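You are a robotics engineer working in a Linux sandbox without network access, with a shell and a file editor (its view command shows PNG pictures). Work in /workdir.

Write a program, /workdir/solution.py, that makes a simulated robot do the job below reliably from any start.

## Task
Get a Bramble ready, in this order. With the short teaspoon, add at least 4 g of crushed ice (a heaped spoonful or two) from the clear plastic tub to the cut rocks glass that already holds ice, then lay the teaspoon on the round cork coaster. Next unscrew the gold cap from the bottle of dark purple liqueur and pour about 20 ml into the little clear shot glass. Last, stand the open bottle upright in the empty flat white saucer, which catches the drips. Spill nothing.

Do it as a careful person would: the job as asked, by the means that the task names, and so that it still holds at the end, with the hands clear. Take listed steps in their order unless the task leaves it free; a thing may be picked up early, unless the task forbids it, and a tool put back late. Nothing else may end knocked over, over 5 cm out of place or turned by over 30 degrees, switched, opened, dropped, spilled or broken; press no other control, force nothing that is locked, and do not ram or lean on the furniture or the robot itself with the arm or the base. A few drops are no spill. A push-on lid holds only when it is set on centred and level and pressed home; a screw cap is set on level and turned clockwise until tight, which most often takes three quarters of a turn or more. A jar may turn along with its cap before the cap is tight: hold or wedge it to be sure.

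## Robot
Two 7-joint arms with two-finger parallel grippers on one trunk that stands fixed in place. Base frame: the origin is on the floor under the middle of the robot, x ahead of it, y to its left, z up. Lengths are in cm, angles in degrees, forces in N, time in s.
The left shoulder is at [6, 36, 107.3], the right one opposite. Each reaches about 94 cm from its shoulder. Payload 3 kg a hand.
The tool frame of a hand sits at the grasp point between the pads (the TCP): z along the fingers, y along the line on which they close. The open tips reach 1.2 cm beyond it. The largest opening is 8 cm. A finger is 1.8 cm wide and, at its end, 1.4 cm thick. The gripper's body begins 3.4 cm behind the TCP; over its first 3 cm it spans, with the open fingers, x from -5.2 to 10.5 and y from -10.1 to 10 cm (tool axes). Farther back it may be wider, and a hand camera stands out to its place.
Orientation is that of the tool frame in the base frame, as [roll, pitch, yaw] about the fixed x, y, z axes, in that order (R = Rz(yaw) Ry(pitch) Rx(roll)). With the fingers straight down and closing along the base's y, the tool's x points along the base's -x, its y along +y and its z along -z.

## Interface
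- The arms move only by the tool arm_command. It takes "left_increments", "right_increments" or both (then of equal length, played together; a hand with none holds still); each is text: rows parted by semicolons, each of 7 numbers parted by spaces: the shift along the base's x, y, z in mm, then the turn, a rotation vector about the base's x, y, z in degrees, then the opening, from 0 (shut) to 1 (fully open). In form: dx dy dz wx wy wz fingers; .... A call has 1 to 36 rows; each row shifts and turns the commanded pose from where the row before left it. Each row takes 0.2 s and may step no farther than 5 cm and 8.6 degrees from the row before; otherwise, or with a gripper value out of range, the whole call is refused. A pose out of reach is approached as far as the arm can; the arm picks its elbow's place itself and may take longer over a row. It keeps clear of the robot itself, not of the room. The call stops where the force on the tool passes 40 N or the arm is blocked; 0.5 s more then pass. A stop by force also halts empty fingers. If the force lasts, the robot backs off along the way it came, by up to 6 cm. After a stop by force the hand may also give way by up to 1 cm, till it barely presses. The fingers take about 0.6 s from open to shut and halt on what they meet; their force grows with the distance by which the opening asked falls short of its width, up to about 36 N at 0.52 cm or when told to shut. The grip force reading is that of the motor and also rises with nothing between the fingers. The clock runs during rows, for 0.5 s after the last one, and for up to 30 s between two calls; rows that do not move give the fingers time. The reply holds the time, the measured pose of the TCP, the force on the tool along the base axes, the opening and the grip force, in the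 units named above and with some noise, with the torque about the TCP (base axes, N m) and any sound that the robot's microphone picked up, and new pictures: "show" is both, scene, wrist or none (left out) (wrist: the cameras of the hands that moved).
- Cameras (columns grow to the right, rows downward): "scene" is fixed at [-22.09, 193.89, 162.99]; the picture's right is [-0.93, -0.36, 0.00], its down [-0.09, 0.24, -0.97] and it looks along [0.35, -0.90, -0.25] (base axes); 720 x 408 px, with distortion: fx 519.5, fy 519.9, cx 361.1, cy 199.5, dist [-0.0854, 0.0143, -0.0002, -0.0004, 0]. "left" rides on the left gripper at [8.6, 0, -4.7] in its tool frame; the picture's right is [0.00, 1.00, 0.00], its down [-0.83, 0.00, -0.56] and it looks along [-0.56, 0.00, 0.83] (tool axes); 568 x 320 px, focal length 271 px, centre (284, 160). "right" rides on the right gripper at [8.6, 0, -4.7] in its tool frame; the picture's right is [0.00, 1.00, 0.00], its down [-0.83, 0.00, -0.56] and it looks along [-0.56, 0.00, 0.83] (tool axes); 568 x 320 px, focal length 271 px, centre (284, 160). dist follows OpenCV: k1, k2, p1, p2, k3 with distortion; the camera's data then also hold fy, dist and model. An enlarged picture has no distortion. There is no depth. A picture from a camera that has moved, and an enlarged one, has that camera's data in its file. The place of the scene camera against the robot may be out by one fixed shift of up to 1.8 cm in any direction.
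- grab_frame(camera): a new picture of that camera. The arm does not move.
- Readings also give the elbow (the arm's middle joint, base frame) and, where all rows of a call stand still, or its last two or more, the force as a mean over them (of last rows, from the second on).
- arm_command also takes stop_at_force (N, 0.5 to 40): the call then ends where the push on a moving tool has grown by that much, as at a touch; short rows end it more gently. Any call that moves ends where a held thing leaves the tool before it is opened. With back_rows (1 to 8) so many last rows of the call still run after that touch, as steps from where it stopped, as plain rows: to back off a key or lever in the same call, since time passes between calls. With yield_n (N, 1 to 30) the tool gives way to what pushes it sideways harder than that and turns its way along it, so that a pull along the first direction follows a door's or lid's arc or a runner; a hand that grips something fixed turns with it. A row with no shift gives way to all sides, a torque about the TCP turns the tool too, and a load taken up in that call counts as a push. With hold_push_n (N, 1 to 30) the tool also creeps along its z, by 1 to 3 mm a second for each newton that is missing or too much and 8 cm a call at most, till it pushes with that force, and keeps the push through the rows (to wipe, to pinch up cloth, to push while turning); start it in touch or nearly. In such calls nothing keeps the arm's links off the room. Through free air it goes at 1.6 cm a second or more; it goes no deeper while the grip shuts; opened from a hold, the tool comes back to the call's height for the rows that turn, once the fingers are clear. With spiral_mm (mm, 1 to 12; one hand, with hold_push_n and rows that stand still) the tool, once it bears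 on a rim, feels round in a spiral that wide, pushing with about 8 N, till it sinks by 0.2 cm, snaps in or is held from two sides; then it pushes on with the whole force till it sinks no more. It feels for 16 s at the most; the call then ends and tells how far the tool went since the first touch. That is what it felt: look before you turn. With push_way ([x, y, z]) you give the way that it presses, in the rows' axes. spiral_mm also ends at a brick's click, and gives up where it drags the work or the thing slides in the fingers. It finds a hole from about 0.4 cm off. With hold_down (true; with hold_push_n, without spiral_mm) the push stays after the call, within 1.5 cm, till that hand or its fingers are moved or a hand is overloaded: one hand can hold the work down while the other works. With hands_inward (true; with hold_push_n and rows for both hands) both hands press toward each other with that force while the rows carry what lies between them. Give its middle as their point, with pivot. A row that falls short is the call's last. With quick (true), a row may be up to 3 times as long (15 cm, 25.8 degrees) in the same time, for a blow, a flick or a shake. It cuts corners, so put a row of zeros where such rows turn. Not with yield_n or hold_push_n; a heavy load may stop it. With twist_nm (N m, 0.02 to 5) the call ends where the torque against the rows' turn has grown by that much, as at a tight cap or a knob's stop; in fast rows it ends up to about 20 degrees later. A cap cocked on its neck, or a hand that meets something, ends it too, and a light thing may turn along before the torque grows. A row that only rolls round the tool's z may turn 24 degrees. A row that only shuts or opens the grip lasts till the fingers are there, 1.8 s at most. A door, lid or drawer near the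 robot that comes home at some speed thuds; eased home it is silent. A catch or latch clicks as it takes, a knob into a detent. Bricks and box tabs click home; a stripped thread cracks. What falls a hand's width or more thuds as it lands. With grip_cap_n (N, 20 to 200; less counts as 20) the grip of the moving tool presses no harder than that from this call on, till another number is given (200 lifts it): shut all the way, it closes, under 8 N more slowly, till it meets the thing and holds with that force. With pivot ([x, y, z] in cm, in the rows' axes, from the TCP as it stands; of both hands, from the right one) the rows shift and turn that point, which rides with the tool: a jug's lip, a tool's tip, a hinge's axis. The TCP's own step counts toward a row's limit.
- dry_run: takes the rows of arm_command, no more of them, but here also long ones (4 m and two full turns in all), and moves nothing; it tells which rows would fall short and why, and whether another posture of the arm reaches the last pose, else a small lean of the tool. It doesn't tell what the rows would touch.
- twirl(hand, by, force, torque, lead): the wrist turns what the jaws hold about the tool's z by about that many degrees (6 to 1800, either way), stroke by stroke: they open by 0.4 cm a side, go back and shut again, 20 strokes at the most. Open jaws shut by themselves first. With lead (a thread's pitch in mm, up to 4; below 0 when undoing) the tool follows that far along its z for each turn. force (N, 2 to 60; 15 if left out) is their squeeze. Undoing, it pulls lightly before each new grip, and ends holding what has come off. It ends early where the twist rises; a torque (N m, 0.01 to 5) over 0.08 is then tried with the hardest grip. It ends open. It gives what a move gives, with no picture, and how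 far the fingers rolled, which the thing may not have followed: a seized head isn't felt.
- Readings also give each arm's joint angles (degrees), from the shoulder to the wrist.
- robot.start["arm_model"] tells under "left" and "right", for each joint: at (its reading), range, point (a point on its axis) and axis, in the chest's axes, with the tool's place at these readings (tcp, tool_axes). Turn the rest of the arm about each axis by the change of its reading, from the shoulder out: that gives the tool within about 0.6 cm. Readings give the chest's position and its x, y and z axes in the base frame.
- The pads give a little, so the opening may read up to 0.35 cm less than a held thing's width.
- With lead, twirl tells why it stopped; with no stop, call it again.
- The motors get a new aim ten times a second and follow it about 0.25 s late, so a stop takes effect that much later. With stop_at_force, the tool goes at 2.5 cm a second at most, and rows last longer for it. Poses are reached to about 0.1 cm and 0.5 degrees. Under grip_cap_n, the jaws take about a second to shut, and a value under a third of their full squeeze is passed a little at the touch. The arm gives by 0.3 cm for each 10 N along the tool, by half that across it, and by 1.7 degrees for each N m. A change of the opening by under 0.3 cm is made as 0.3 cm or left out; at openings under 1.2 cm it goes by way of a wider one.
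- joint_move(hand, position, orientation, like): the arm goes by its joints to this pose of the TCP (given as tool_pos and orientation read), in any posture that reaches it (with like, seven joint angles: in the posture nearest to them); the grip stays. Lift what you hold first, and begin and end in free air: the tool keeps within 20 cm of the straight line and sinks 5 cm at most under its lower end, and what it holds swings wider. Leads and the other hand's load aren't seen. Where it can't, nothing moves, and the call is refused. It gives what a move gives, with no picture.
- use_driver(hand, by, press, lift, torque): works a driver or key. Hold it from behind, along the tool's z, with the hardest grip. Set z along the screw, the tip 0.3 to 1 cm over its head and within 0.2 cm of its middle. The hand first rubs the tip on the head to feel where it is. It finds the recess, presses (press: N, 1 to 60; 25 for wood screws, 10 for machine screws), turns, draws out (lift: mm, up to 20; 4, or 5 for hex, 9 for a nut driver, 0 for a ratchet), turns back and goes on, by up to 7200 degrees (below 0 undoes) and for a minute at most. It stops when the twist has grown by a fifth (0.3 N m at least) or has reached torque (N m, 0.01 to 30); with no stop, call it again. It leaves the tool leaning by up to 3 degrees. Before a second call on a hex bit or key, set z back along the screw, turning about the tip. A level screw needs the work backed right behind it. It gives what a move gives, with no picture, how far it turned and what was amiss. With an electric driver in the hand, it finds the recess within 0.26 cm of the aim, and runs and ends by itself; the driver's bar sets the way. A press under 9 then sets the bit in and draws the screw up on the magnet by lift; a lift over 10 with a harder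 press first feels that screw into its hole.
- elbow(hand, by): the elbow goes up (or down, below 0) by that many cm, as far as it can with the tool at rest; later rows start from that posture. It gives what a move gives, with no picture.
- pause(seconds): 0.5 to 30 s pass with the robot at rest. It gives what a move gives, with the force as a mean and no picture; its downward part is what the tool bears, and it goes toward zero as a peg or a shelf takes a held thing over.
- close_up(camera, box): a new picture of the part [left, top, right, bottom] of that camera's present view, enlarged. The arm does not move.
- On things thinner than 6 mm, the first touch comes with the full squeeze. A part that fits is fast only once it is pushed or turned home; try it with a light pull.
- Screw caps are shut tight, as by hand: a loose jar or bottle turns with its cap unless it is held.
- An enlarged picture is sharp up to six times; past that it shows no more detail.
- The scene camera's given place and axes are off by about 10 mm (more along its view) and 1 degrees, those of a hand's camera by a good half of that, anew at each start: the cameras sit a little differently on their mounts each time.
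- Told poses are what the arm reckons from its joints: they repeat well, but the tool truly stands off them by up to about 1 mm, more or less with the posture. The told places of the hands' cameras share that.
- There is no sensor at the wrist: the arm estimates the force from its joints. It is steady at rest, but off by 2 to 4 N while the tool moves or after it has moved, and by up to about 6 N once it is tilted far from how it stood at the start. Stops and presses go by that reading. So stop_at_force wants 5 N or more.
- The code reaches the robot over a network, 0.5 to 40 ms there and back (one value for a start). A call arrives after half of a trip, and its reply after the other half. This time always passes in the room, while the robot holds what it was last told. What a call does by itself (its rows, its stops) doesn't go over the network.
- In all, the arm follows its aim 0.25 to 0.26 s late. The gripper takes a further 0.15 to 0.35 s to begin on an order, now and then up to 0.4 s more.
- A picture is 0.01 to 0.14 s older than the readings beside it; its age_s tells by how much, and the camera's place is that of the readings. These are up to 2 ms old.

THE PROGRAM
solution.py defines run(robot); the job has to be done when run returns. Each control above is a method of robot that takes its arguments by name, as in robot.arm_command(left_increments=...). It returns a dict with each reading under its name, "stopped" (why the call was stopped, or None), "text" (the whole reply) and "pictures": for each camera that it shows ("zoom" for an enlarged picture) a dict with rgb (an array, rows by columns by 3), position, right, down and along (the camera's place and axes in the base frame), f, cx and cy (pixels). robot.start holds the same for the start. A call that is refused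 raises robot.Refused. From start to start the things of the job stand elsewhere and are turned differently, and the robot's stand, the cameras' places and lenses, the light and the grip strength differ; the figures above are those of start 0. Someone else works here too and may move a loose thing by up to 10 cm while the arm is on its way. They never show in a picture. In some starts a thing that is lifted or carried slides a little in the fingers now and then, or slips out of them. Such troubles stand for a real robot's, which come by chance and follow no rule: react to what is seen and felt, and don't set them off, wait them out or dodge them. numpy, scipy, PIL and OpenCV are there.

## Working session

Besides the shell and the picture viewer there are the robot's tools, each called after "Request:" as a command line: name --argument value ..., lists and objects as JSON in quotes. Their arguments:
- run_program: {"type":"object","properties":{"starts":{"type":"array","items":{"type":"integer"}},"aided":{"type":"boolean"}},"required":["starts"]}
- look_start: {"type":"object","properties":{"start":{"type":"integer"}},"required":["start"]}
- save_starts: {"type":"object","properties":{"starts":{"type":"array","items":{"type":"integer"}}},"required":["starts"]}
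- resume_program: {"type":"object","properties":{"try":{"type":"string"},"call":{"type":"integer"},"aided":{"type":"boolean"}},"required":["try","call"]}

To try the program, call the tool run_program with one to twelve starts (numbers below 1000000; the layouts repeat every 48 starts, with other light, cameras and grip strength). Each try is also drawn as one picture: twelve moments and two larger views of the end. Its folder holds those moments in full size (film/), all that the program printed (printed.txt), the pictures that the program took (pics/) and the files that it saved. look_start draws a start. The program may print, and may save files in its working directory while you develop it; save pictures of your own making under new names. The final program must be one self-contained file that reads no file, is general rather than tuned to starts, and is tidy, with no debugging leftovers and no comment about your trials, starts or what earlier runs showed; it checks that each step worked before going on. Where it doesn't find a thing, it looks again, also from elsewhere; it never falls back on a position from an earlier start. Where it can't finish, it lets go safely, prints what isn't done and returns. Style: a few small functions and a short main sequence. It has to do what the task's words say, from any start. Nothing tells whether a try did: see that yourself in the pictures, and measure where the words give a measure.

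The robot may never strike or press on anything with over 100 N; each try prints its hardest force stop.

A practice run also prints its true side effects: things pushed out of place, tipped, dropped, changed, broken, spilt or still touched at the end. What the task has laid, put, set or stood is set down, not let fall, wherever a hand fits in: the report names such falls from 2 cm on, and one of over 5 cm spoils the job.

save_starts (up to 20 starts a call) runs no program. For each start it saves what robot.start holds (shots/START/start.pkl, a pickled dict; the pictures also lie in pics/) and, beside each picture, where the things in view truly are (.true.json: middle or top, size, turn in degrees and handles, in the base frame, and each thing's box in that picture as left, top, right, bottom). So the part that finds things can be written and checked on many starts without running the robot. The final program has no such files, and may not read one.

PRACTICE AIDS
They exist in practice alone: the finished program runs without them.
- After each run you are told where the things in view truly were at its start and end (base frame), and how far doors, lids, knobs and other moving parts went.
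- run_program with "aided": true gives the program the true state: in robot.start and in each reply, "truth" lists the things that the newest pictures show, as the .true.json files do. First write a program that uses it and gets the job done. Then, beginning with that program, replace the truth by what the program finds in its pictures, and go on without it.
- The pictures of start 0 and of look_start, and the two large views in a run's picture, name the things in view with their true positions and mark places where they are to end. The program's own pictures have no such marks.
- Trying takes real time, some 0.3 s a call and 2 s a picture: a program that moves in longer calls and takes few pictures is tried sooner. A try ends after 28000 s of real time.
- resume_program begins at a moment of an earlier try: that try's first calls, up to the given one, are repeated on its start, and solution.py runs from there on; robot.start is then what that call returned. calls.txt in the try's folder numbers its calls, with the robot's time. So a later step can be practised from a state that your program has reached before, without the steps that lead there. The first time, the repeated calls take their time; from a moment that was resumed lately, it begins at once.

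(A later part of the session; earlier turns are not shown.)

```bash
cd /workdir && cat dev/p3_job.py
```

```text
# ---------------------------------------------------------------- picking and placing

def unmoved(before, after):
    return apart(before, after) < 1.2 and swing(before[2], after[2]) < 6


def approach(arm, name, ways_to, skip=(), looks=1, gently=False):
    """Follow the best path to a thing through its first poses and look from each, as it may be moved.

    ways_to gives the paths to a place, and their dislike.
    Returns the path's index and the path, fitted to where the thing is now.
    """
    confirmed = False
    for _ in range(5):
        expected = arm.bar.places[name]
        index = (arm.glide if gently else arm.reach)(*ways_to(expected), skip)
        path = ways_to(expected)[0][index]
        for stage in range(looks):
            if stage:
                arm.follow([path[stage]], pace=2.0)
            seen, place = sight(snapshot(arm), name), arm.bar.places[name]
            if not ((seen or confirmed) and unmoved(expected, place)):
                break
            path = ways_to(place)[0][index]
        else:
            return index, path
        if stage:
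            arm.follow(path[stage - 1::-1], pace=2.0)
        confirmed = not seen and apart(find(arm.bar, name), expected) < 1.2
        if not seen and not arm.other.held:
            arm.other.park()
    raise Setback(f"the {name} does not stay in one place")


def close_on(arm, name, widths):
    arm.grip(0.0)
    if not widths[0] < arm.read("width") < widths[1]:
        arm.grip(min(1.0, widths[1] / 8 + 0.2))
        raise Setback(f"the fingers missed the {name}")


def touch_down(arm, pose):
    """Lower the tool to about this pose, feeling for the touch."""
    arm.follow([raised(pose, 1.5)], pace=2.0, stop_at_force=15)
    for force in (5, 8, 12):
        rows = int((arm.pose[0][2] - pose[0][2] + 0.7) / 0.12) + 1
        if not arm.play([(0, 0, -1.2, 0, 0, 0)] * rows, stop_at_force=force) or arm.pose[0][2] < pose[0][2] + 0.35:
            break
    if arm.pose[0][2] > pose[0][2] + 1.0:
        raise Setback(f"something is in the way of the {arm.name} hand")


def set_down(arm, pose, opening):
    arm.check_grip()
    touch_down(arm, pose)
    arm.forget_load()
    arm.grip(opening)


def put_aside(arm, poses, dislike, opening):
    """Put the load down at the easiest of these poses of the tool."""
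    set_down(arm, poses[arm.reach([[raised(pose, 12), pose] for pose in poses], dislike)], opening)
    arm.rise()


# ---------------------------------------------------------------- the ice

ENOUGH_SPOONFULS = 1.3
HANDLE_END, HANDLE_FLAT = -5.3, 0.3

# Holds on the teaspoon: how far from its middle toward the bowl the fingers press and then close,
# their turn and lean, and a cost.
WORKING_HOLDS = [(HANDLE_END, along, 0, lean, abs(along + 2.3) / 3 + abs(lean - 36) / 40)
                 for along in (-2.3, -1.5, -3.2) for lean in (36, 25)]
SHIFTING_HOLDS = [(press, along, turn, lean, 8 + 2 * (press == along) + abs(lean - 15) / 100)
                  for along in (1.0, -2.3, -3.8) for press in (HANDLE_END, along)
                  for turn in (0, 180) for lean in (-10, 0, 15, 30, 40)]

# A stroke through the ice: the bowl's advance, its height over the ice and its pitch.
STROKE = [(-3.5, 1.1, 40), (-1.5, -1.6, 40), (0, -2.4, 33), (0.6, -1.8, 25), (0.6, 0.6, 20)]
SHALLOWEST_ICE = 4.4

# For emptying the spoon: its advance and height from the middle of the rocks glass's foot, and its share of the pitch.
TIPPING = [(-0.9, 13.5, 0), (-1.0, 11.9, 0.35), (-0.6, 11.7, 1)]


def way_to_spoon(place, hold):
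    """The path for a hold: two poses above the teaspoon, the press on it, and the grasp."""
    press, along, turn, lean, _ = hold
    middle, axes = over(place, 1.4 + abs(lean) / 130), tool_axes(place[2] + turn, lean)
    grasp = middle + along * toward(place[2]), axes
    pressing = middle + press * toward(place[2]) + (press - HANDLE_END) / 10 * UP, axes
    return [raised(grasp, 13), raised(grasp, 5), pressing, grasp]


def hold_costs(arm, places, holds):
    """For each place of the teaspoon, how awkward the easiest of these holds would be."""
    poses = [pose for place, hold in product(places, holds) for pose in way_to_spoon(place, hold)[2:]]
    strains = arm.least_strain(poses, ["teaspoon"]).reshape(len(places), len(holds), 2)
    return (strains.sum(2) + [hold[-1] for hold in holds]).min(1)


def spoon_room(bar, place):
    """How far the teaspoon would be at this place from other things, and from the counter's edge."""
    balls = np.array([(*(over(place) + along * toward(place[2])), 1.5) for along in range(-7, 8, 2)])
    from_edge = min(bar.along_and_depth(end)[1] - 1 for end in balls[[0, -1]])
    return min(gaps(balls, bar.blocks(["teaspoon"])).min(), from_edge)


def bowl_at(arm, point, heading, pitch, aslant=0):
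    """The tool's pose that has the teaspoon's bowl at the point, and tipped forward or so much aslant."""
    return arm.carrying(point, spin(UP, heading) @ spin(toward(90 + aslant), pitch), BOWL)


def spoon_landing(arm, place, height, pitch):
    """The tool's pose that brings the teaspoon to rest at a place, on its bowl first if it is pitched."""
    return bowl_at(arm, over(place, height) + spin(UP, place[2]) @ BOWL, place[2], pitch)


def put_spoon_aside(arm):
    """Lay the teaspoon nearby, where there is room to take its handle for scooping."""
    bar, here = arm.bar, arm.load_place
    places = [(*spot[:2], here[2] + turn) for spot in bar.free_spots(here, 30, 2.5) for turn in range(0, 360, 20)]
    places = [place for place in places if spoon_room(bar, place) > 2]
    detours = [apart(place, here) / 30 + swing(place[2], here[2]) / 400 for place in places]
    dislike = hold_costs(arm, places, WORKING_HOLDS[:1]) + detours
    put_aside(arm, [spoon_landing(arm, place, 0, pitch) for place, pitch in product(places, (0, 18))],
              np.add.outer(dislike, (0, 2)).ravel(), 0.35)


def drag_spoon(arm):
    """Draw the teaspoon along the counter under the fingertips, to where it lies more in the open."""
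    bar, here = arm.bar, np.array(arm.bar.places["teaspoon"])
    shifts = np.array([distance * toward(way) for distance, way in product((2, 4, 6, 9, 12), range(0, 360, 20))])
    clear = [spoon_room(bar, here + shift) > 1.5 and spoon_room(bar, here + shift / 2) > 0 for shift in shifts]
    costs = hold_costs(arm, here + shifts, WORKING_HOLDS[:1] + SHIFTING_HOLDS[2::5])
    costs = np.where(clear, costs + np.hypot(*shifts.T[:2]) / 10, np.inf)
    presses = [(along, along, turn, lean, along > 0)
               for along, turn, lean in product((HANDLE_END, BOWL[0]), range(0, 360, 30), (36, 20, 0, -20))]
    options = list(product(np.argsort(costs)[:8], presses))

    def drags(place):
        ways = [(way_to_spoon(place, hold), shifts[best]) for best, hold in options]
        return ([[*way[:3], (way[2][0] + shift, way[2][1])] for way, shift in ways],
                [costs[best] + hold[-1] for best, hold in options])

    arm.grip(0.0)
    index, path = approach(arm, "teaspoon", drags, skip=["teaspoon"], looks=2)
    touch_down(arm, path[2])
    (position, axes), shift = raised(arm.pose, -0.2), shifts[options[index][0]]
    arm.follow([(position, axes), (position + shift, axes)], pace=0.5, stop_at_force=25)
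    arm.follow([raised(arm.pose, 13)], pace=2.0)
    bar.places["teaspoon"] = tuple(bar.places["teaspoon"] + shift)
    find(bar, "teaspoon", arm)


def press_level(arm, path):
    """Press on the teaspoon's handle: a spoon that lies rolled would turn on edge between the pads."""
    place = arm.bar.places["teaspoon"]
    arm.grip(0.0)
    touch_down(arm, path[2])
    arm.follow([raised(arm.pose, 1.5), path[1]], pace=2.0)
    arm.grip(0.35)
    if not (sight(snapshot(arm), "teaspoon") and unmoved(place, arm.bar.places["teaspoon"])):
        raise Setback("the teaspoon has been moved")


def take_spoon(arm):
    """Take the teaspoon by its handle; where the hand has no room for that, first move it elsewhere."""
    holds = WORKING_HOLDS + SHIFTING_HOLDS

    def grasps(place):
        return [way_to_spoon(place, hold) for hold in holds], [hold[-1] for hold in holds]

    for _ in range(4):
        arm.grip(0.35)
        try:
            index, path = approach(arm, "teaspoon", grasps, skip=["teaspoon"], looks=2)
        except NoWay:
            drag_spoon(arm)
            continue
        press_level(arm, path)
        place = arm.bar.places["teaspoon"]
        above, *_, grasp = way_to_spoon(place, holds[index])
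        with suppress(Setback):
            arm.follow([grasp], pace=0.5, stop_at_force=10)
        close_on(arm, "teaspoon", (0.1, 1.3))
        arm.note_load("teaspoon", over(place), spin(UP, place[2]))
        arm.follow([above], pace=2.0)
        if index < len(WORKING_HOLDS):
            return
        put_spoon_aside(arm)
    raise Setback("there is no room to take the teaspoon's handle")


def check_spoon(arm):
    """Hold the empty teaspoon over the bare counter, to see how it sits in the fingers now."""
    arm.check_grip()
    if arm.read("width") < HANDLE_FLAT:
        raise Setback("the teaspoon has turned on edge")
    position, axes = arm.load_pose
    here = position + axes @ BOWL
    options = list(product(arm.bar.free_spots(here, 25, 6), (0, -40, 40)))
    with suppress(Setback):
        arm.glide([[bowl_at(arm, over(spot, 13.5), bearing(axes[:, 0]) + turn, 0)] for spot, turn in options],
                  [apart(spot, here) / 20 + abs(turn) / 100 for spot, turn in options], pace=4.0)
    refit(arm, [snapshot(arm)], "empty bowl", (1, 0, 0.15), (3.0, 30))


def scoop(arm, sites):
    """Fill the spoon at the best of the sites: points on the ice, in the tub's own axes. Returns that site."""
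    options = list(product([site for site in sites if site[2] > SHALLOWEST_ICE - 1], (0, 180), (0, -20, 20), (0, 8)))

    def strokes(tub):
        paths = []
        for site, way, slant, steeper in options:
            point = over(tub) + spin(UP, tub[2]) @ np.maximum(site, (-9, -9, SHALLOWEST_ICE))
            ahead = toward(tub[2] + way + slant)
            stations = ([(over(point - 3.5 * ahead, 18), 10), (over(point - 3.5 * ahead, 13), 40)]
                        + [(point + advance * ahead + up * UP, pitch + steeper) for advance, up, pitch in STROKE]
                        + [(over(point + 0.6 * ahead, 11), 20), (over(point + 0.6 * ahead, 13), 0)])
            paths.append([bowl_at(arm, station, bearing(ahead), pitch) for station, pitch in stations])
        return paths, [-site[2] / 2 + abs(slant) / 100 + steeper / 10 for site, _, slant, steeper in options]

    index, path = approach(arm, "tub", strokes, looks=2)
    arm.follow(path[2:3], pace=2.0, stop_at_force=15)
    with suppress(Setback):
        arm.follow(path[3:-2], pace=0.5, stop_at_force=15)
    arm.follow(path[-2:], pace=1.0)
    return options[index][0]


def tip_into_glass(arm):
    """Empty the spoon into the rocks glass; returns how many spoonfuls went in."""
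    turns = list(product(range(-240, 241, 30), range(-60, 61, 20), (0, -35, 35), (0, 12)))
    position, axes = arm.load_pose

    def tips(glass):
        halfway, heading = over((position + axes @ BOWL + over(glass)) / 2, 13.5), bearing(axes[:, 0])
        paths = [[bowl_at(arm, halfway, heading + before / 2, 0)] for before, *_ in turns]
        for (path, (before, during, aslant, flatter)), (advance, height, share) in product(zip(paths, turns), TIPPING):
            way = heading + before + during * share
            point = over(glass, height) + advance * toward(way + aslant)
            path.append(bowl_at(arm, point, way, share * (85 - flatter), aslant))
        return paths, np.abs(turns) @ (1 / 900, 1 / 900, 1 / 60, 1 / 50)

    _, path = approach(arm, "rocks glass", tips, gently=True)
    load = spoonfuls(arm)
    arm.follow(path[1:], pace=1.5)
    arm.act("pause", seconds=0.7)
    arm.follow(path[2:0:-1])
    return max(0.0, load - spoonfuls(arm))


def add_ice(bar):
    arm = bar.arm_for("teaspoon", bar.places["tub"])
    if not arm.held:
        arm.other.park()
        bar.ice_sites = ice_sites(arm)
        take_spoon(arm)
    for _ in range(3):
        check_spoon(arm)
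        taken = scoop(arm, bar.ice_sites)
        bar.ice_sites = [site - UP * (apart(site, taken) < 2.5) for site in bar.ice_sites]
        bar.spoonfuls += tip_into_glass(arm)
        if bar.spoonfuls > ENOUGH_SPOONFULS:
            return
    raise Setback("the spoon brings up too little ice")


def lay_spoon(bar):
    arm = bar.arm_for("teaspoon", bar.places["tub"])
    if not arm.held:
        take_spoon(arm)
    check_spoon(arm)
    options = list(product(range(0, 360, 20), (0, 9, 18)))

    def landings(coaster):
        poses = [spoon_landing(arm, (*(over(coaster) - 0.6 * toward(heading))[:2], heading), 0.5, pitch)
                 for heading, pitch in options]
        return [[raised(pose, 13), raised(pose, 4), pose] for pose in poses], [pitch / 9 for _, pitch in options]

    _, (above, _, landing) = approach(arm, "coaster", landings, skip=["coaster"], looks=2)
    set_down(arm, landing, 0.35)
    arm.follow([above])
    if apart(find(bar, "teaspoon", arm), find(bar, "coaster", arm)) > 2.5:
        raise Setback("the teaspoon is not on the coaster")
    arm.park()


# ---------------------------------------------------------------- the liqueur

MEASURE = 20.0
BEFORE_ROBOT = over((51, 0))
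LIP = np.array([0.0, 0.0, 22.3])
CARRY_HEIGHT = 11.5
STEEPEST_TILT = 100.0


def take_bottle(bar):
    """Take the bottle round its body from the side, unless it is held already; returns the arm that holds it."""
    arm = bar.arm_for("bottle", np.add(bar.places.get("bottle", 0), bar.places["saucer"]) / 2)
    options = list(product(range(0, 360, 15), (9.3, 10.5)))

    def grasps(place):
        return ([[(over(place, height + up) - back * toward(heading), tool_axes(heading, 88))
                  for back, up in ((9.3, 9), (5.3, 6), (2.8, 5), (0.3, 0))] for heading, height in options],
                [(height - 9.3) / 4 for _, height in options])

    if not arm.held:
        arm.other.park()
        arm.grip(1.0)
        index, path = approach(arm, "bottle", grasps, skip=["bottle"], looks=3)
        arm.follow(path[-1:], pace=0.7, stop_at_force=12)
        close_on(arm, "bottle", (5.4, 6.3))
        arm.note_load("bottle", over(bar.places["bottle"]), spin(UP, options[index][0]))
    return arm


def upright(arm, point, heading):
    return arm.carrying(point, spin(UP, heading))


def carry_bottle(arm, spots, dislike, skip=()):
    """Carry the bottle upright to above the easiest of these spots; returns the tool's pose down there."""
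    here, paths, costs = arm.load_place, [], []
    ways = product(zip(spots, dislike), (4.5, 8, CARRY_HEIGHT), range(-160, 161, 20), (0, 0.6))
    for (spot, cost), height, turn, early in ways:
        paths.append([upright(arm, over(here, height), here[2] + early * turn),
                      upright(arm, over(spot, height), here[2] + turn), upright(arm, over(spot, 0.5), here[2] + turn)])
        costs.append(cost + height / 30 + abs(turn) / 400 + early / 3)
    return raised(paths[arm.glide(paths, costs, skip)][2], -0.5)


def carry_bottle_aside(arm, near):
    spots = sorted(arm.bar.free_spots(near, 40, 5), key=lambda spot: apart(spot, near))[:75:3]
    return carry_bottle(arm, spots, np.linspace(0, 1.5, len(spots)))


def lower_bottle(arm, landing):
    """Lower the bottle until it stands; returns how far it has slid down in the fingers."""
    arm.check_grip()
    with suppress(Setback):
        touch_down(arm, landing)
    return arm.pose[0][2] - landing[0][2]


def release_bottle(arm):
    arm.forget_load()
    arm.grip(1.0)
    position, axes = arm.pose
    ahead = toward(bearing(axes[:, 2]))
    with suppress(Setback):
        arm.follow([(position - back * ahead + up * UP, axes) for back, up in ((2.5, 2), (6, 4), (9, 9))], pace=1.5)


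def put_bottle_aside(arm, near):
    lower_bottle(arm, carry_bottle_aside(arm, near))
    release_bottle(arm)


def reach_for_cap(helper):
    """Look at the bottle's top from two sides and bring the open fingers round the cap; returns False if it is off."""
    holder = helper.other
    options = list(product(range(0, 360, 30), (-70, 70)))

    def descents(cap):
        return [[(cap + up * UP, tool_axes(heading + share * turn, 0)) for up, share in ((10, 1), (10, 0), (1.5, 0))]
                for heading, turn in options]

    expected = holder.load_pose[0] + 20.6 * holder.load_pose[1][:, 2]
    helper.grip(0.7)
    index = helper.reach(descents(expected), others=holder.balls()[0, :-len(LOAD_BALLS["bottle"])])
    pictures = [snapshot(helper)]
    helper.follow(descents(expected)[index][1:2])
    pictures.append(snapshot(helper))
    cap, score = shifted(pictures, "cap", expected, np.eye(3), (1.6, 1.6, 2), 0.2)
    if shifted(pictures, "neck", holder.load_pose[0], np.eye(3), (1.6, 1.6, 1.2), 0.2)[1] > max(score - 0.08, 0.58):
        return False
    if score < CLEARLY:
        raise Setback("the cap is not to be seen")
    holder.note_load("bottle", holder.load_pose[0] + cap - expected, holder.load_pose[1])
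    helper.follow(descents(cap)[index][1:2])
    helper.follow(descents(cap)[index][2:], pace=0.5, stop_at_force=10)
    return True


def unscrew(arm):
    with suppress(Setback):
        for _ in range(3):
            arm.act("twirl", hand=arm.name, by=-720, force=30, torque=1.5, lead=-3)
            if 2.5 < arm.read("width") < 3.25:
                arm.opening = 0.0
                arm.follow([raised(arm.pose, 4)], pace=0.6, stop_at_force=12)
                arm.note_load("cap", arm.pose[0] - 1.5 * UP, spin(UP, bearing(arm.pose[1][:, 0])))
                return
    arm.grip(0.7)
    raise Setback("the cap does not come off")


def uncap(bar):
    """One hand holds the bottle just clear of the counter, and the other unscrews the cap."""
    holder = take_bottle(bar)
    helper, here = holder.other, holder.load_place
    spots = [spot for spot in bar.free_spots(here, 60, 5) if apart(spot, helper.shoulder) < 69]
    spots = spots[::len(spots) // 25 + 1]
    dislike = [apart(spot, here) / 40 + max(0, apart(spot, helper.shoulder) - 63) / 5 for spot in spots]
    if lower_bottle(holder, carry_bottle(holder, [*spots, BEFORE_ROBOT], [*dislike, 5])) > 0.9:
        release_bottle(holder)
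        raise Setback("the bottle has slid in the fingers")
    holder.follow([raised(holder.pose, 0.7)], pace=1.5)
    if reach_for_cap(helper):
        unscrew(helper)
        helper.check_grip()


def put_cap_aside(arm):
    spots = [spot for spot in arm.bar.free_spots(arm.pose[0], 45, 4) if apart(spot, arm.bar.places["shot glass"]) > 12]
    options = list(product(spots, ((180, 0), (120, 0), (240, 0), (0, 20))))
    poses = [(over(spot, 1.5 + lean / 40), tool_axes(bearing(spot - arm.shoulder) + turn, lean))
             for spot, (turn, lean) in options]
    dislike = [(apart(spot, arm.shoulder) + apart(spot, arm.pose[0]) + lean) / 40 for spot, (_, lean) in options]
    put_aside(arm, poses, dislike, 0.6)


def put_cap_away(bar):
    for arm in bar.arms:
        if arm.held == "cap":
            try:
                put_cap_aside(arm)
            except NoWay:
                arm.park()
                if arm.other.held:
                    carry_bottle_aside(arm.other, bar.places["saucer"])
                raise
            arm.park()


def pouring_pose(arm, glass, way, tilt, lift=0.0):
    """The tool's pose for a way to pour: the neck's heading, the hand's turn from it, and spare height."""
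    heading, turn, spare = way
    sine, cosine = np.sin(np.radians(tilt)), np.cos(np.radians(tilt))
    height = max(8.4, 2.4 + 22.3 * cosine + 3 * sine) + spare + lift
    lip = over(glass, height) - toward(heading) * (0.3 + max(0, 60 - tilt) / 5)
    return arm.carrying(lip, spin(toward(heading + 90), tilt) @ spin(UP, heading + turn), LIP)


def plan_pour(holder, glass):
    """A way to pour for which the other hand's camera can see the glass: the way, its path and that view."""
    watcher, centre, here = holder.other, over(glass, 3.5), holder.load_place
    ways = list(product(range(0, 360, 15), range(-45, 46, 15), (0, 1.5)))
    tilts = (0, 9), (30, 5), (60, 1), (75, 0), (STEEPEST_TILT, 0)
    paths = [[upright(holder, over(here, CARRY_HEIGHT), here[2])]
             + [pouring_pose(holder, glass, way, tilt, lift) for tilt, lift in tilts] for way in ways]
    across = bearing(watcher.shoulder - holder.shoulder)
    dislike = np.array([abs(turn) / 100 + lift / 4 + swing(heading, across) / 250 for heading, turn, lift in ways])
    for plan in holder.straight_way(paths, dislike):
        heading, others = ways[plan[0]][0], holder.balls(plan[1][-3:]).reshape(-1, 4)
        views = [view for view in product((22, 30, 42), range(0, 360, 15), (15, 25, 35)) if swing(view[1], heading) > 50
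                 and clear_sight(watcher, view_pose(centre, *view), centre, "shot glass", others[:len(FOREARM)])]
        awkward = [abs(swing(way, heading) - 100) / 100 + distance / 60 + down / 60 for distance, way, down in views]
        look = watcher.plan([[view_pose(centre, *view)] for view in views], awkward, others=others)
        if look:
            return ways[plan[0]], paths[plan[0]], view_pose(centre, *views[look[0]])
    raise Setback("there is no room to pour")


def trickle(holder, watcher, glass, way, tilt):
    """Tilt the bottle on little by little while the level rises, and tilt it back at the measure."""
    bar, first = holder.bar, close_up(watcher, over(glass, 5), 6.5)
    seen, fit = locate([first], "shot glass", glass, (0.9, 0.9))
    brightness, settled, limit = wall_brightness(first, seen), True, STEEPEST_TILT
    background = 0 if bar.depth_poured else brightness
    while tilt < limit:
        picture, before = close_up(watcher, over(glass, 5), 6.5), millilitres(bar.depth_poured)
        if limit == STEEPEST_TILT and locate([picture], "shot glass", seen, (0.6, 0.6))[1] < 0.6 * fit:
            raise Setback("the shot glass has been moved")
        wall = wall_brightness(picture, seen)
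        depth = liquid_depth(background - wall) or bar.depth_poured
        bar.depth_poured = depth if settled else min(depth, bar.depth_poured + 0.8)
        volume, darkened = millilitres(bar.depth_poured), np.mean(brightness - wall > 0.35)
        if settled and volume > MEASURE - 3:
            return
        if darkened > 0.1:
            limit = min(limit, tilt + 2.5)
        settled = volume + 0.7 * (volume - before) > MEASURE - 0.8
        step = -5 if settled else 0 if volume - before > 1.5 else 0.2 if darkened > 0.003 else 0.5
        now, then = (pouring_pose(holder, glass, way, angle) for angle in (tilt, tilt + step))
        if holder.play(holder.legs([then], now)):
            raise Setback("the bottle has met something")
        if settled:
            holder.act("pause", seconds=1.0)
        tilt += step
    raise Setback("the level in the shot glass does not rise")


def pour(bar):
    holder = take_bottle(bar)
    with suppress(Setback):
        find(bar, "shot glass", looks=1)
    watcher, glass = holder.other, bar.places["shot glass"]
    watcher.park()
    way, path, view = plan_pour(holder, glass)
    holder.follow(path[:4] + [pouring_pose(holder, glass, way, 70)], pace=2.0)
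    try:
        if apart(find(bar, "shot glass"), glass) > 1.2:
            raise Setback("the shot glass is not under the bottle")
        glass, lip = bar.places["shot glass"], holder.load_pose[0] + holder.load_pose[1] @ LIP
        pictures = [close_up(watcher, lip, 6)]
        watcher.park()
        watcher.reach([[view]])
        pictures.append(close_up(watcher, lip, 6))
        refit(holder, [picture for picture in pictures if picture], "neck", UP, (3.5, 10))
        holder.follow([pouring_pose(holder, glass, way, 74)], pace=1.0)
        trickle(holder, watcher, glass, way, 74)
    finally:
        holder.follow([pouring_pose(holder, glass, way, 70)], pace=2.0)
        watcher.park()
        holder.follow(path[3:0:-1], pace=2.0)


def stand_bottle(bar):
    holder = take_bottle(bar)
    expected = bar.places["saucer"]
    position, axes = carry_bottle(holder, [expected], [0], skip=["saucer"])
    moved = over(find(bar, "saucer")) - over(expected)
    if np.linalg.norm(moved) > 1.5:
        raise Setback("the saucer has been moved")
    lower_bottle(holder, (position + moved + 0.6 * UP, axes))
    release_bottle(holder)
    if apart(find(bar, "bottle", holder), find(bar, "saucer", holder.other)) > 2.5:
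        raise Setback("the bottle is not in the saucer")
    for arm in bar.arms:
        arm.park()


# ---------------------------------------------------------------- the job

STEPS = {
    "looking the counter over": survey,
    "adding the ice": add_ice,
    "laying the teaspoon on the coaster": lay_spoon,
    "unscrewing the cap": uncap,
    "putting the cap down": put_cap_away,
    "pouring the liqueur": pour,
    "standing the bottle in the saucer": stand_bottle,
}


def recover(bar, thoroughly):
    """After a setback: clear the empty hands away, look for what has slipped out, and start afresh with an empty spoon.

    If thoroughly, look for everything, and start afresh with the bottle too.
    """
    lost = [arm.held for arm in bar.arms if arm.lost_load]
    for arm in bar.arms:
        if arm.held in lost:
            arm.forget_load()
            arm.grip(min(1.0, arm.read("width") / 8 + 0.35))
        if not arm.held:
            arm.park()
    for name in list(bar.places) if thoroughly else lost:
        with suppress(Setback):
            find(bar, name)
    for arm in bar.arms:
        if arm.held == "teaspoon" and (arm.read("width") < HANDLE_FLAT or spoonfuls(arm) < 0.8):
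            put_spoon_aside(arm)
        if arm.held == "bottle" and thoroughly:
            put_bottle_aside(arm, BEFORE_ROBOT)
        if not arm.held:
            arm.park()


def persist(bar, step):
    """Try a step a few times, in ever more varied ways; returns whether it was done."""
    for attempt in range(9):
        bar.variety = 0.25 * max(0, attempt - 1)
        try:
            if attempt:
                recover(bar, thoroughly=attempt % 3 == 0)
            step(bar)
            return True
        except (Setback, bar.robot.Refused) as setback:
            print(f"Setback: {setback}.")
    return False


def let_go(bar):
    """Put down whatever the hands hold, and clear them away."""
    for arm in sorted(bar.arms, key=lambda arm: arm.held == "bottle"):
        with suppress(Setback, bar.robot.Refused):
            if arm.held == "bottle":
                put_bottle_aside(arm, arm.load_place)
            elif arm.held:
                (put_cap_aside if arm.held == "cap" else put_spoon_aside)(arm)
            arm.park()


def run(robot):
    bar = Bar(robot)
    for done, step in enumerate(STEPS.values()):
        if not persist(bar, step):
            let_go(bar)
            print("Not done:", ", ".join(list(STEPS)[done:]) + ".")
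            return
    print(f"Done: the ice is in, and {millilitres(bar.depth_poured):.0f} ml are poured.")
```

```bash
cd /workdir && cat dev/p2_camera.py dev/p2b_vision.py dev/p2c_looks.py
```

```text
# ---------------------------------------------------------------- pictures

class Picture:
    """A picture from a hand's camera, and the way from points in the room to its pixels."""

    def __init__(self, arm, data):
        self.arm, (self.tcp, self.tool) = arm, arm.pose
        self.rgb, self.focal, self.middle = data["rgb"], data["f"], np.array([data["cx"], data["cy"]])
        self.told = np.array(data["position"]), np.array([data["right"], data["down"], data["along"]])
        self.in_front = np.vstack([placed(each.riding()[len(HAND_BALLS):], *each.pose) for each in (arm, arm.other)])

    def camera(self, error=None):
        """The camera's place and axes, corrected for how it truly sits on its mount."""
        error = self.arm.camera_error if error is None else error
        return self.told[0] + self.tool @ error[:3], self.told[1] @ spin(self.tool @ error[3:], 1.0).T

    def pixels(self, points, error=None):
        position, axes = self.camera(error)
        seen = (points - position) @ axes.T
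        return self.middle + self.focal * seen[..., :2] / np.maximum(seen[..., 2:], 0.1)

    def unhidden(self):
        """An image that is 0 where fingers or a load may hide the counter, and 1 elsewhere."""
        (position, axes), image = self.camera(), np.ones(self.rgb.shape[:2], np.float32)
        depths = (self.in_front[:, :3] - position) @ axes[2]
        for pixel, radius, depth in zip(self.pixels(self.in_front[:, :3]), self.in_front[:, 3], depths):
            if depth > radius:
                cv2.circle(image, pixel.astype(int).tolist(), int(1.1 * self.focal * radius / depth), 0, -1)
        return image

    def sample(self, points, image=None):
        """The colours at a grid of points; NaN outside the picture."""
        image = self.rgb.astype(np.float32) if image is None else image
        return cv2.remap(image, np.float32(self.pixels(points)), None, cv2.INTER_LINEAR, borderValue=(np.nan,) * 3)


def snapshot(arm):
    return Picture(arm, arm.bar.robot.grab_frame(camera=arm.name)["pictures"][arm.name])


def close_up(arm, point, radius):
    """An enlarged picture of a ball about the point, or None if the point is out of view."""
    lens = arm.bar.robot.start["pictures"][arm.name]
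    position, axes = arm.pose
    seen = CAMERA_AXES @ (axes.T @ (point - position) - CAMERA_PLACE)
    size, scale = np.array(lens["rgb"].shape[1::-1]), lens["f"] / max(seen[2], 0.1)
    middle, reach = (lens["cx"], lens["cy"]) + scale * seen[:2], scale * radius
    if (middle < 0).any() or (middle > size).any():
        return None
    box = [*np.maximum(middle - reach, 0), *np.minimum(middle + reach, size - 1)]
    return Picture(arm, arm.bar.robot.close_up(camera=arm.name, box=[int(side) for side in box])["pictures"]["zoom"])


def grid(centre, first, second, half_sizes, step):
    """Points on a plane, in rows along the first direction and columns along the second."""
    a, b = (np.arange(-round(half / step), round(half / step) + 1) * step for half in half_sizes)
    return centre + a[:, None, None] * first + b[None, :, None] * second


def clear_sight(arm, pose, point, name, others=None):
    """Whether neither a thing nor the other arm hides the point from the camera at this pose of the tool."""
    line = np.column_stack([np.linspace(point, pose[0] + pose[1] @ CAMERA_PLACE, 20), np.linspace(2, 0.5, 20)])
    others = arm.other.balls()[0, :BARE_ARM] if others is None else others
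    tall = [block for block in arm.bar.blocks([name]) if block[2][3] > 2]
    return gaps(line, tall).min() > 0 and (cdist(line[:, :3], others[:, :3]) - others[:, 3] - line[:, 3:]).min() > 0


def look_at(arm, point, name, distances, downs=(70, 50, 35, 25), avoid=None):
    """Bring the camera to where it has a free view of the point, and not along the heading to avoid."""
    views = [view for view in product(distances, range(0, 360, 30), downs)
             if clear_sight(arm, view_pose(point, *view), point, name)]
    dislike = [distance / 25 - down / 70 + (avoid is not None and swing(heading, avoid) < 50)
               for distance, heading, down in views]
    return views[arm.reach([[view_pose(point, *view)] for view in views], dislike)][1]


# ---------------------------------------------------------------- outlines

def ring(radius, height, count=24, half_angle=180):
    return np.array([radius * toward(angle) + height * UP for angle in np.linspace(-half_angle, half_angle, count + 1)])


def bowl(length, width, count, half_angle=160):
    """An egg shape about the middle of the teaspoon's bowl."""
    return [(4.75 + length * x, width * y * (1 - 0.13 * x), 1.1) for x, y, _ in ring(1, 0, count, half_angle)]


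def line(start, end, count):
    return np.linspace(start, end, count + 1)


def sides(start, end, count):
    """A straight line and its mirror image on the other side of the x axis."""
    return [line(start, end, count) * (1, side, 1) for side in (-1, 1)]


def tub_rim(length, width):
    corner = (6.6, 4, 0) + ring(width - 4, 8.6, 3, 35) @ spin(UP, -45)
    return (sides((-7, width, 8.6), (7, width, 8.6), 7)
            + [line((x, -4.4, 8.6), (x, 4.4, 8.6), 5) for x in (-length, length)]
            + [corner * (x, y, 1) for x in (-1, 1) for y in (-1, 1)])


def outline(edges, blank=(), inside=(), outside=()):
    """A thing's looks as strokes: lines that lie on edges, on none, on its own kind of surface, and beside that.

    The rows are each stroke's x, y and z, its direction, and its weights for edge and for surface.
    """
    return np.float32([(*(a + b) / 2, *(b - a) / 4, *weights)
                       for lines, weights in ((edges, (1, 0)), (blank, (-1, 0)), (inside, (0, 1)), (outside, (0, -1)))
                       for points in map(np.array, lines) for a, b in zip(points, points[1:])]).T


# The corner of an open finger's dark pad in the tool frame, and the edges (y, z) that lie about it.
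FINGERTIP = np.array([0.9, 4.96, 0.97])
FINGER_EDGES = ([((0, -0.1), (0.06, -1.45))] * 2
                + [((0.5, -0.2), (0.56, -1.45)), ((-0.75, 0), (0.4, 0)), ((-0.75, -1.55), (-0.1, -1.55))])

CLEARLY, FAINTLY = 0.5, 0.42

# The x axis of a round thing points to the camera.
ROUND = ("rocks glass", "coaster", "bottle", "neck", "cap", "shot glass", "saucer")
IN_HAND = ("finger", "empty bowl", "neck", "cap")
OUTLINES = {
    "finger": outline([line((0, *a), (0, *b), 5) for a, b in FINGER_EDGES],
                      inside=[line((0, 0.25, -0.2), (0, 0.3, -1.3), 5)],
                      outside=[line((0, -0.25, -0.2), (0, -0.2, -1.3), 5)]),
    "counter": outline([line((x, -75, z), (x, 30, z), 29) for x, z in ((0, 0), (31.3, 0.5))]),
    "lemon board": outline([line((-8, 0, z), (8, 0, z), 8) for z in (0, 2)]
                           + [line((x, -2, 2), (x, -12, 2), 5) for x in (-9, 9)],
                           inside=[line((-7, y, 2), (7, y, 2), 5) for y in (-1, -8)],
                           outside=[line((-7, 3, 0), (7, 3, 0), 8)]),
    "tub": outline(tub_rim(8.9, 6.3) + tub_rim(8.2, 5.6),
                   inside=sides((-5, 2, 3), (5, 2, 3), 6), outside=[ring(15, 3, 12)]),
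    "rocks glass": outline([ring(4.0, 9.6, 28)],
                           inside=[ring(2.2, 2, 10), ring(2.5, 5, 12)], outside=[ring(5.5, 0, 8, 100)]),
    "teaspoon": outline([bowl(2.25, 1.42, 18), *sides((-6.8, 0.33, 0.2), (2, 0.3, 1.3), 7)],
                        blank=sides((-14, 0.33, 0.2), (-8, 0.33, 0.2), 5) + sides((8, 0.33, 0.2), (13, 0.33, 0.2), 3),
                        inside=[bowl(2.1, 1.25, 22, 100), line((-6.8, 0, 0.2), (2.5, 0, 1.3), 10)],
                        outside=[*sides((-9, 1.2, 0), (1, 1.9, 1), 6), bowl(3.9, 3, 12, 125)] * 2
                        + sides((0.9, 0.9, 1.1), (2, 0.9, 1.1), 5)),
    "empty bowl": outline([bowl(2.23, 1.405, 30), *sides((-1, 0.27, 0.95), (2, 0.21, 1.3), 6)],
                          blank=[bowl(2.43, 1.6, 24, 150)], outside=[bowl(1.63, 0.91, 8)]),
    "coaster": outline([ring(5.0, 0.6, 28)], inside=[ring(3.8, 0.6, 10)], outside=[ring(6.5, 0.6, 10)]),
    "bottle": outline([*sides((0.9, 2.86, 1), (0.9, 2.86, 12.5), 9), *sides((-0.5, 2.76, 14.2), (-0.26, 1.48, 16.8), 5),
                       ring(2.95, 0.4, 6, 70), ring(1.5, 20.4, 8, 70), ring(1.45, 22.6, 10)],
                      inside=[ring(1.5, 20.4, 4, 70), ring(1.5, 22, 4, 70)]),
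    "neck": outline([ring(1.15, 22.3, 16), ring(1.55, 20.4, 20), *sides((0, 1.15, 17.5), (0, 1.15, 22), 5)],
                    inside=[ring(1.45, 20.35, 24, 110)], outside=[ring(1.15, 21.4, 6, 80), ring(1.15, 19.3, 6, 80)]),
    "cap": outline([ring(1.5, 2, 16), *sides((0, 1.55, 0.2), (0, 1.55, 1.8), 3)], inside=[ring(1.4, 1, 8, 70)]),
    "shot glass": outline([ring(2.35, 6.0), *sides((0, 1.95, 1.3), (0, 2.45, 5.8), 3)]),
    "saucer": outline([ring(6.7, 1.7, 28)], inside=[ring(5.5, 1.5, 10)], outside=[ring(8.2, 1.5, 10)]),
}


def tensor(image, blur):
    """The structure tensor: its two parts that tell an edge's direction, and its strength."""
    dy, dx = np.gradient(cv2.GaussianBlur(np.log(image + np.float32(25)), (0, 0), max(0.6, blur / 2)), axis=(0, 1))
    parts = np.dstack([(dx * dx - dy * dy).sum(2), 2 * (dx * dy).sum(2), (dx * dx + dy * dy).sum(2)])
    return cv2.GaussianBlur(parts, (0, 0), blur)


def sparkle(rgb, _):
    """How much each pixel's surroundings glitter like crushed ice, from 0 to 1."""
    a, b, strength = cv2.split(cv2.GaussianBlur(tensor(rgb, 1.0), (0, 0), 2.5))
    return np.clip((strength - 1.3 * np.hypot(a, b)) / (strength + 0.012) * 1.6, 0, 1)


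def steeliness(rgb, blur):
    strength = cv2.GaussianBlur(tensor(rgb, 0.8)[..., 2], (0, 0), blur)
    return strength / (strength + 0.008) * (1 - yellowness(rgb, blur))


def yellowness(rgb, _):
    red, green, blue = cv2.split(np.log(cv2.GaussianBlur(rgb, (0, 0), 1) + np.float32(25)))
    yellow = np.minimum(red, green + 0.2) - blue
    return np.clip((yellow - np.median(yellow)) / 0.25, 0, 1)


def whiteness(rgb, _):
    darkest = cv2.GaussianBlur(rgb, (0, 0), 1).min(2).astype(np.float32)
    return np.clip(darkest / 100 - 1.1, 0, 1)


def lightness(rgb, _):
    return np.clip(np.log(cv2.GaussianBlur(rgb, (0, 0), 1).mean(2, dtype=np.float32) + 25) - 4.3, 0, 1)


SURFACES = {"finger": lightness, "teaspoon": steeliness, "saucer": whiteness,
            **dict.fromkeys(("lemon board", "coaster", "bottle", "neck", "cap"), yellowness)}


def features(picture, name, blur):
    """Per pixel: the edge's doubled angle (about 1 long where it is clear), the thing's surface, and if it counts."""
    edges, surface = tensor(picture.rgb, blur), SURFACES.get(name, sparkle)(picture.rgb, blur)
    layers = np.dstack([edges[..., :2] / (edges[..., 2:] + np.float32(0.003 / blur)), surface, np.ones_like(surface)])
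    return layers if name in IN_HAND else layers * picture.unhidden()[..., None]


def agreement(picture, layers, strokes, positions, axes):
    """For each pose of the strokes: the sum of how well they fit the picture, and the weight of those in view."""
    eye, camera = picture.camera()
    lens = np.array([[picture.focal, 0, picture.middle[0]], [0, picture.focal, picture.middle[1]], [0, 0, 1]]) @ camera
    turned = np.float32(lens @ axes).reshape(-1, 3)
    origins = np.float32((positions - eye) @ lens.T).reshape(-1, 1)
    x, y, depth = (turned @ strokes[:3] + origins).reshape(len(axes), 3, -1).swapaxes(0, 1)
    dx, dy, dz = (turned @ strokes[3:6]).reshape(len(axes), 3, -1).swapaxes(0, 1)
    x, y = x / np.maximum(depth, 0.1), y / np.maximum(depth, 0.1)
    dx, dy = dx - x * dz, dy - y * dz
    a, b, surface, shown = cv2.split(cv2.remap(layers, x, y, cv2.INTER_LINEAR))
    aligned = (a * (dy * dy - dx * dx) - 2 * b * dx * dy) / (dx * dx + dy * dy + 1e-9)
    return aligned @ strokes[6] + surface @ strokes[7], shown @ np.maximum(strokes[6:], 0).sum(0)


def match(pictures, name, pose_at, spans, steps, share=0.6):
    """The parameters within the spans at which a thing's outline fits the pictures best, and how well (0 to 1).

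    At least this share of the outline should be in view. The first step is in cm.
    Each round searches a finer grid about the best of the round before.
    """
    best, strokes = np.zeros((1, len(spans))), OUTLINES[name]
    spans, steps = np.array(spans, float), np.array(steps, float)
    for keep in (30, 2, 1):
        offsets = np.stack(np.meshgrid(*[np.arange(-n, n + 1) for n in np.round(spans / steps)]), -1)
        tried = (best + offsets.reshape(-1, 1, len(steps)) * steps).reshape(-1, len(steps))
        total = np.zeros((2, len(tried)))
        for picture in pictures:
            positions, axes = pose_at(tried)
            to_eye = picture.camera()[0] - positions
            if name in ROUND:
                axes = axes @ spin(UP, bearing((to_eye[:, None] @ axes)[:, 0].T))
            blur = 0.5 * steps[0] * picture.focal / np.linalg.norm(to_eye, axis=1).mean()
            layers = features(picture, name, max(0.8, blur))
            for some in (slice(first, first + 2000) for first in range(0, len(tried), 2000)):
                total[:, some] += agreement(picture, layers, strokes, positions[some], axes[some])
        score = total[0] / np.maximum(total[1], share * np.maximum(strokes[6:], 0).sum() * min(len(pictures), 3))
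        best, spans, steps = tried[np.argsort(-score)[:keep]], 0.67 * steps * (spans > 0), steps / 3
    return best[0], score.max()


def locate(pictures, name, around, spans, turn=180, step=0.6, height=0.0, share=0.6):
    """The place of a thing within the spans along and across the yaw of a place, and how well it fits."""
    def pose_at(params):
        return over(around, height) + params[:, :2] @ spin(UP, around[2]).T[:2], spin(UP, around[2] + params[:, 2])

    lever = np.abs(OUTLINES[name][:2, OUTLINES[name][6] > 0]).max()
    turn = 0 if name in ROUND else min(turn, 90) if name == "tub" else turn
    best, score = match(pictures, name, pose_at, (*spans, turn), (step, step, 75 * step / lever), share)
    return (*pose_at(best[None])[0][0, :2], around[2] + best[2]), score


def shifted(pictures, name, position, axes, spans, step):
    """Where an outline expected at this pose truly is, within the spans along its axes, and how well it fits."""
    def pose_at(params):
        return position + params @ axes.T, np.tile(axes, (len(params), 1, 1))

    shift, score = match(pictures, name, pose_at, spans, [step] * 3)
    return position + axes @ shift, score


def refit(holder, pictures, name, spine, spans):
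    """Allow for a load that has slid along its spine and pivoted between the pads, within the spans."""
    def pose_at(params):
        tool = holder.pose[1] @ spin((0, 1, 0), params[:, 1])
        offsets = holder.hold[0] + params[:, :1] * (holder.hold[1] @ spine) + params[:, 2:] * (0, 1, 0)
        return holder.pose[0] + (tool @ offsets[..., None])[..., 0], tool @ holder.hold[1]

    near, far = (match(pictures, name, pose_at, (*limits, 0.2), (0.15, min(2, limits[1] / 8), 0.1))
                 for limits in ((0.3, 2), spans))
    best, score = far if far[1] > near[1] + 0.02 else near
    if score < 0.33:
        raise Setback(f"the {holder.held} does not sit well in the fingers")
    if score > FAINTLY:
        holder.note_load(holder.held, *(part[0] for part in pose_at(best[None])))


def calibrate(bar, pictures, landmarks):
    """Work out how the cameras sit on their mounts, so that all pictures agree on the fingertips and the landmarks."""
    sightings = []
    for picture, side in product(pictures, (-1, 1)):
        tip = picture.tcp + picture.tool @ (FINGERTIP * (1, side, 1))
        found, _ = shifted([picture], "finger", tip, picture.tool * (1, side, 1), (0, 1.8, 1.8), 0.1)
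        sightings.append((picture, -1, tip, picture.pixels(found)))
    for (index, (name, place, height)), picture in product(enumerate(landmarks), pictures):
        found, score = locate([picture], name, place, (2.5, 2.5), turn=0, step=0.5, height=height)
        level = height + OUTLINES[name][2, 0]
        if score > 0.5:
            sightings.append((picture, index, over(place, level), picture.pixels(over(found, level))))

    def misses(values):
        errors = dict(zip(bar.arms, values[:12].reshape(2, 6)))
        shifts = np.pad(values[12:].reshape(-1, 2), ((0, 1), (0, 1)))
        return np.concatenate([picture.pixels(point + shifts[index], errors[picture.arm]) - pixel
                               for picture, index, point, pixel in sightings] + [values[:12]])

    fitted = least_squares(misses, np.zeros(12 + 2 * len(landmarks)), loss="soft_l1", f_scale=0.6).x
    for arm, error in zip(bar.arms, fitted[:12].reshape(2, 6)):
        arm.camera_error = error


# ---------------------------------------------------------------- finding things

UNSEEN = ("unseen", (0, 0, 0), (300, 300, 0, SHAPES["bottle"][3]))


def overview(arm, point, heading):
    """A picture of the counter about the point, from well above and along about this heading."""
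    views = list(product((44, 54, 66), (0, -15, 15, -35, 35), (62, 50, 40)))
    arm.reach([[view_pose(point, distance, heading + turn, down)] for distance, turn, down in views],
              [distance / 25 + abs(turn) / 30 - down / 30 for distance, turn, down in views])
    return snapshot(arm)


def find_counter(bar):
    """Find the tub, and the counter's front edge before it; returns the pictures that show them."""
    pictures = [snapshot(arm) for arm in bar.arms]
    for heading, arm in product((0, -35, 35, None), bar.arms):
        tub, score = locate(pictures, "tub", (62, 0, 0), (30, 66), step=1.2)
        if score > FAINTLY:
            inward = min(tub[2] - 90, tub[2] + 90, key=lambda way: swing(way, bearing(tub)))
            guess = (*(over(tub) - 23 * toward(inward))[:2], inward)
            bar.edge, _ = locate(pictures, "counter", guess, (7, 0), turn=25, step=0.8)
            bar.places["tub"] = tub
            return pictures
        if heading is None:
            raise Setback("the tub is not to be found")
        pictures = [pictures[-1], overview(arm, over(arm.shoulder / 2 + 62 * toward(heading)), heading)]


def survey(bar):
    """Look the counter over with both cameras, and note where everything stands."""
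    bar.places, bar.clutter = {}, [UNSEEN]
    pictures = find_counter(bar)
    bar.fence(-200, 200)
    bar.clutter.append(UNSEEN)
    for arm, views in zip(bar.arms, (((20, -70), (8, 0), (5, 70)), ((35, 70), (50, 0), (66, -60)))):
        for along, turn in views:
            with suppress(Setback):
                pictures.append(overview(arm, bar.spot(along, 14), bar.edge[2] + turn))
        arm.park()

    def search(name):
        return locate(pictures, name, (*bar.spot(25, 17)[:2], bar.edge[2]), (17, 60), step=0.9)

    landmarks = [(name, search(name)[0], 0) for name in ("coaster", "saucer", "shot glass")]
    calibrate(bar, pictures, landmarks + [("tub", bar.places["tub"], 0), ("cap", search("bottle")[0], 20.6)])
    bar.edge, _ = locate(pictures, "counter", bar.edge, (3, 0), turn=5)
    found = {name: search(name) for name in ("rocks glass", "coaster", "bottle", "shot glass", "saucer")}
    found["tub"] = locate(pictures, "tub", bar.places["tub"], (3, 3), turn=10)
    bar.places = {name: place for name, (place, _) in found.items()}
    bar.places["teaspoon"] = (*bar.spot(3, 7)[:2], 0)
    alongs = [bar.along_and_depth(place)[0] for place in bar.places.values()]
    board, score = locate(pictures, "lemon board", (*bar.spot(max(alongs) + 30, 13)[:2], bar.edge[2]), (6, 24), turn=5)
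    bar.fence(min(alongs) - 25, bar.along_and_depth(board)[0] - 1 if score > CLEARLY else max(alongs) + 9)
    for name in [name for name, (_, score) in found.items() if score < CLEARLY] + ["teaspoon"]:
        find(bar, name)


def sight(picture, name, around=None):
    """Look for a thing about a place, or its last one, and note where it is; returns whether it was seen."""
    places, least = picture.arm.bar.places, {"teaspoon": 0.35, "tub": CLEARLY}.get(name, FAINTLY)
    around = around or places[name]
    place, score = locate([picture], name, around, (2, 1.5), turn=8)
    if score < 0.62:
        turn = 180 if name == "teaspoon" else 25
        rival, rival_score = locate([picture], name, around, (12, 12), turn, share=0.9)
        if rival_score > max(least + 0.07, score + 0.04 + 0.015 * apart(rival, around)):
            place, score = rival, rival_score
    if score > least:
        places[name] = place
    return score > least or score > least - 0.11 and apart(place, places[name]) < 0.6


def find(bar, name, arm=None, looks=8):
    """The place of a thing: as this arm sees it, else from nearby, else from a sweep along the counter."""
    if arm and sight(snapshot(arm), name):
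        return bar.places[name]
    last, heading = bar.places[name], None
    sweep = [(*bar.spot(bar.along_and_depth(last)[0] + shift, 14)[:2], last[2]) for shift in (0, -20, 20, -40, 40)]
    for guess, distances in [(last, (28, 38, 52, 66, 85)), *product([last, last, *sweep], [(42, 60, 85)])][:looks]:
        point = over(guess, SHAPES[name][3] / 2)
        for arm in sorted((arm for arm in bar.arms if not arm.held), key=lambda arm: apart(arm.shoulder, point)):
            with suppress(Setback):
                heading = look_at(arm, point, name, distances, avoid=heading)
                if sight(snapshot(arm), name, guess):
                    return bar.places[name]
                break
    raise Setback(f"the {name} is not to be found")


# ---------------------------------------------------------------- measuring

BOWL = np.array([4.65, 0.0, 1.2])
GLASS_FLOOR = 1.35
DEPTHS = np.arange(-0.2, 3.9, 0.04)


def ice_sites(arm):
    """Points on the ice in the tub's own axes, with their heights from two pictures taken side by side."""
    look_at(arm, over(arm.bar.places["tub"], 4), "tub", distances=(26, 32), downs=(80, 70))
    tub = find(arm.bar, "tub", arm)
    pictures, (position, axes) = [close_up(arm, over(tub, 5), 11)], arm.pose
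    arm.follow([(position + 5 * axes[:, 1], axes)])
    pictures.append(close_up(arm, over(tub, 5), 11))
    if None in pictures:
        raise Setback("the tub is out of view")
    heights, likeness = np.arange(1, 8, 0.2), []
    for height in heights:
        plane = grid(over(tub, height), toward(tub[2]), toward(tub[2] + 90), (8, 5.5), 0.1)
        a, b = (np.nan_to_num(picture.sample(plane).mean(2)) for picture in pictures)
        a, b = (image - cv2.GaussianBlur(image, (0, 0), 4) for image in (a, b))
        ab, aa, bb = cv2.split(cv2.GaussianBlur(np.dstack([a * b, a * a, b * b]), (0, 0), 7))
        likeness.append(ab / np.sqrt(aa * bb + 1))
    relief = heights[np.argmax(likeness, 0)]
    return [np.array([x, y, np.median(relief[70 + 10 * x:91 + 10 * x, 47 + 10 * y:64 + 10 * y])])
            for x, y in product((-4, -3, -2, 0, 2, 3, 4), (-2, 0, 2))]


def spoonfuls(arm):
    """How much the teaspoon's bowl glitters; a heap of ice adds about 1."""
    picture, (position, axes) = snapshot(arm), arm.load_pose
    points = grid(position + axes @ BOWL, *axes.T[:2], (1.4, 0.8), 0.1)
    return np.nanmean(picture.sample(points, sparkle(picture.rgb, 0))) / 0.45


def wall_brightness(picture, glass):
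    """The log brightness round the inside of the shot glass: rows from the bottom up, the near side in the middle."""
    around = ring(1, 0, 72) @ spin(UP, bearing(picture.camera()[0] - over(glass))).T
    wall = np.array([over(glass, GLASS_FLOOR + depth) + (1.6 + 0.13 * depth) * around for depth in DEPTHS])
    grey = cv2.GaussianBlur(picture.rgb.mean(2, dtype=np.float32), (0, 0), 1) + 10
    return np.log(np.nan_to_num(picture.sample(wall, grey) / np.median(grey), nan=1))


def liquid_depth(darkness):
    """The depth at which the dark liqueur's surface meets the wall, chiefly the near one; 0 if no liqueur shows."""
    aside = np.abs(np.linspace(-180, 180, darkness.shape[1]))
    steps = np.average(np.clip(darkness[:-8] - darkness[8:], -0.3, 0.3), 1, (aside <= 90) + 0.3 * (aside > 120))
    top = np.convolve(steps, np.hanning(7), "same").argmax()
    return max(0.0, DEPTHS[top + 4]) if steps[top] > 0.09 and darkness[top, aside < 60].mean() > 0.2 else 0.0


def millilitres(depth):
    return np.pi * depth * (1.6 + 0.065 * depth) ** 2
```

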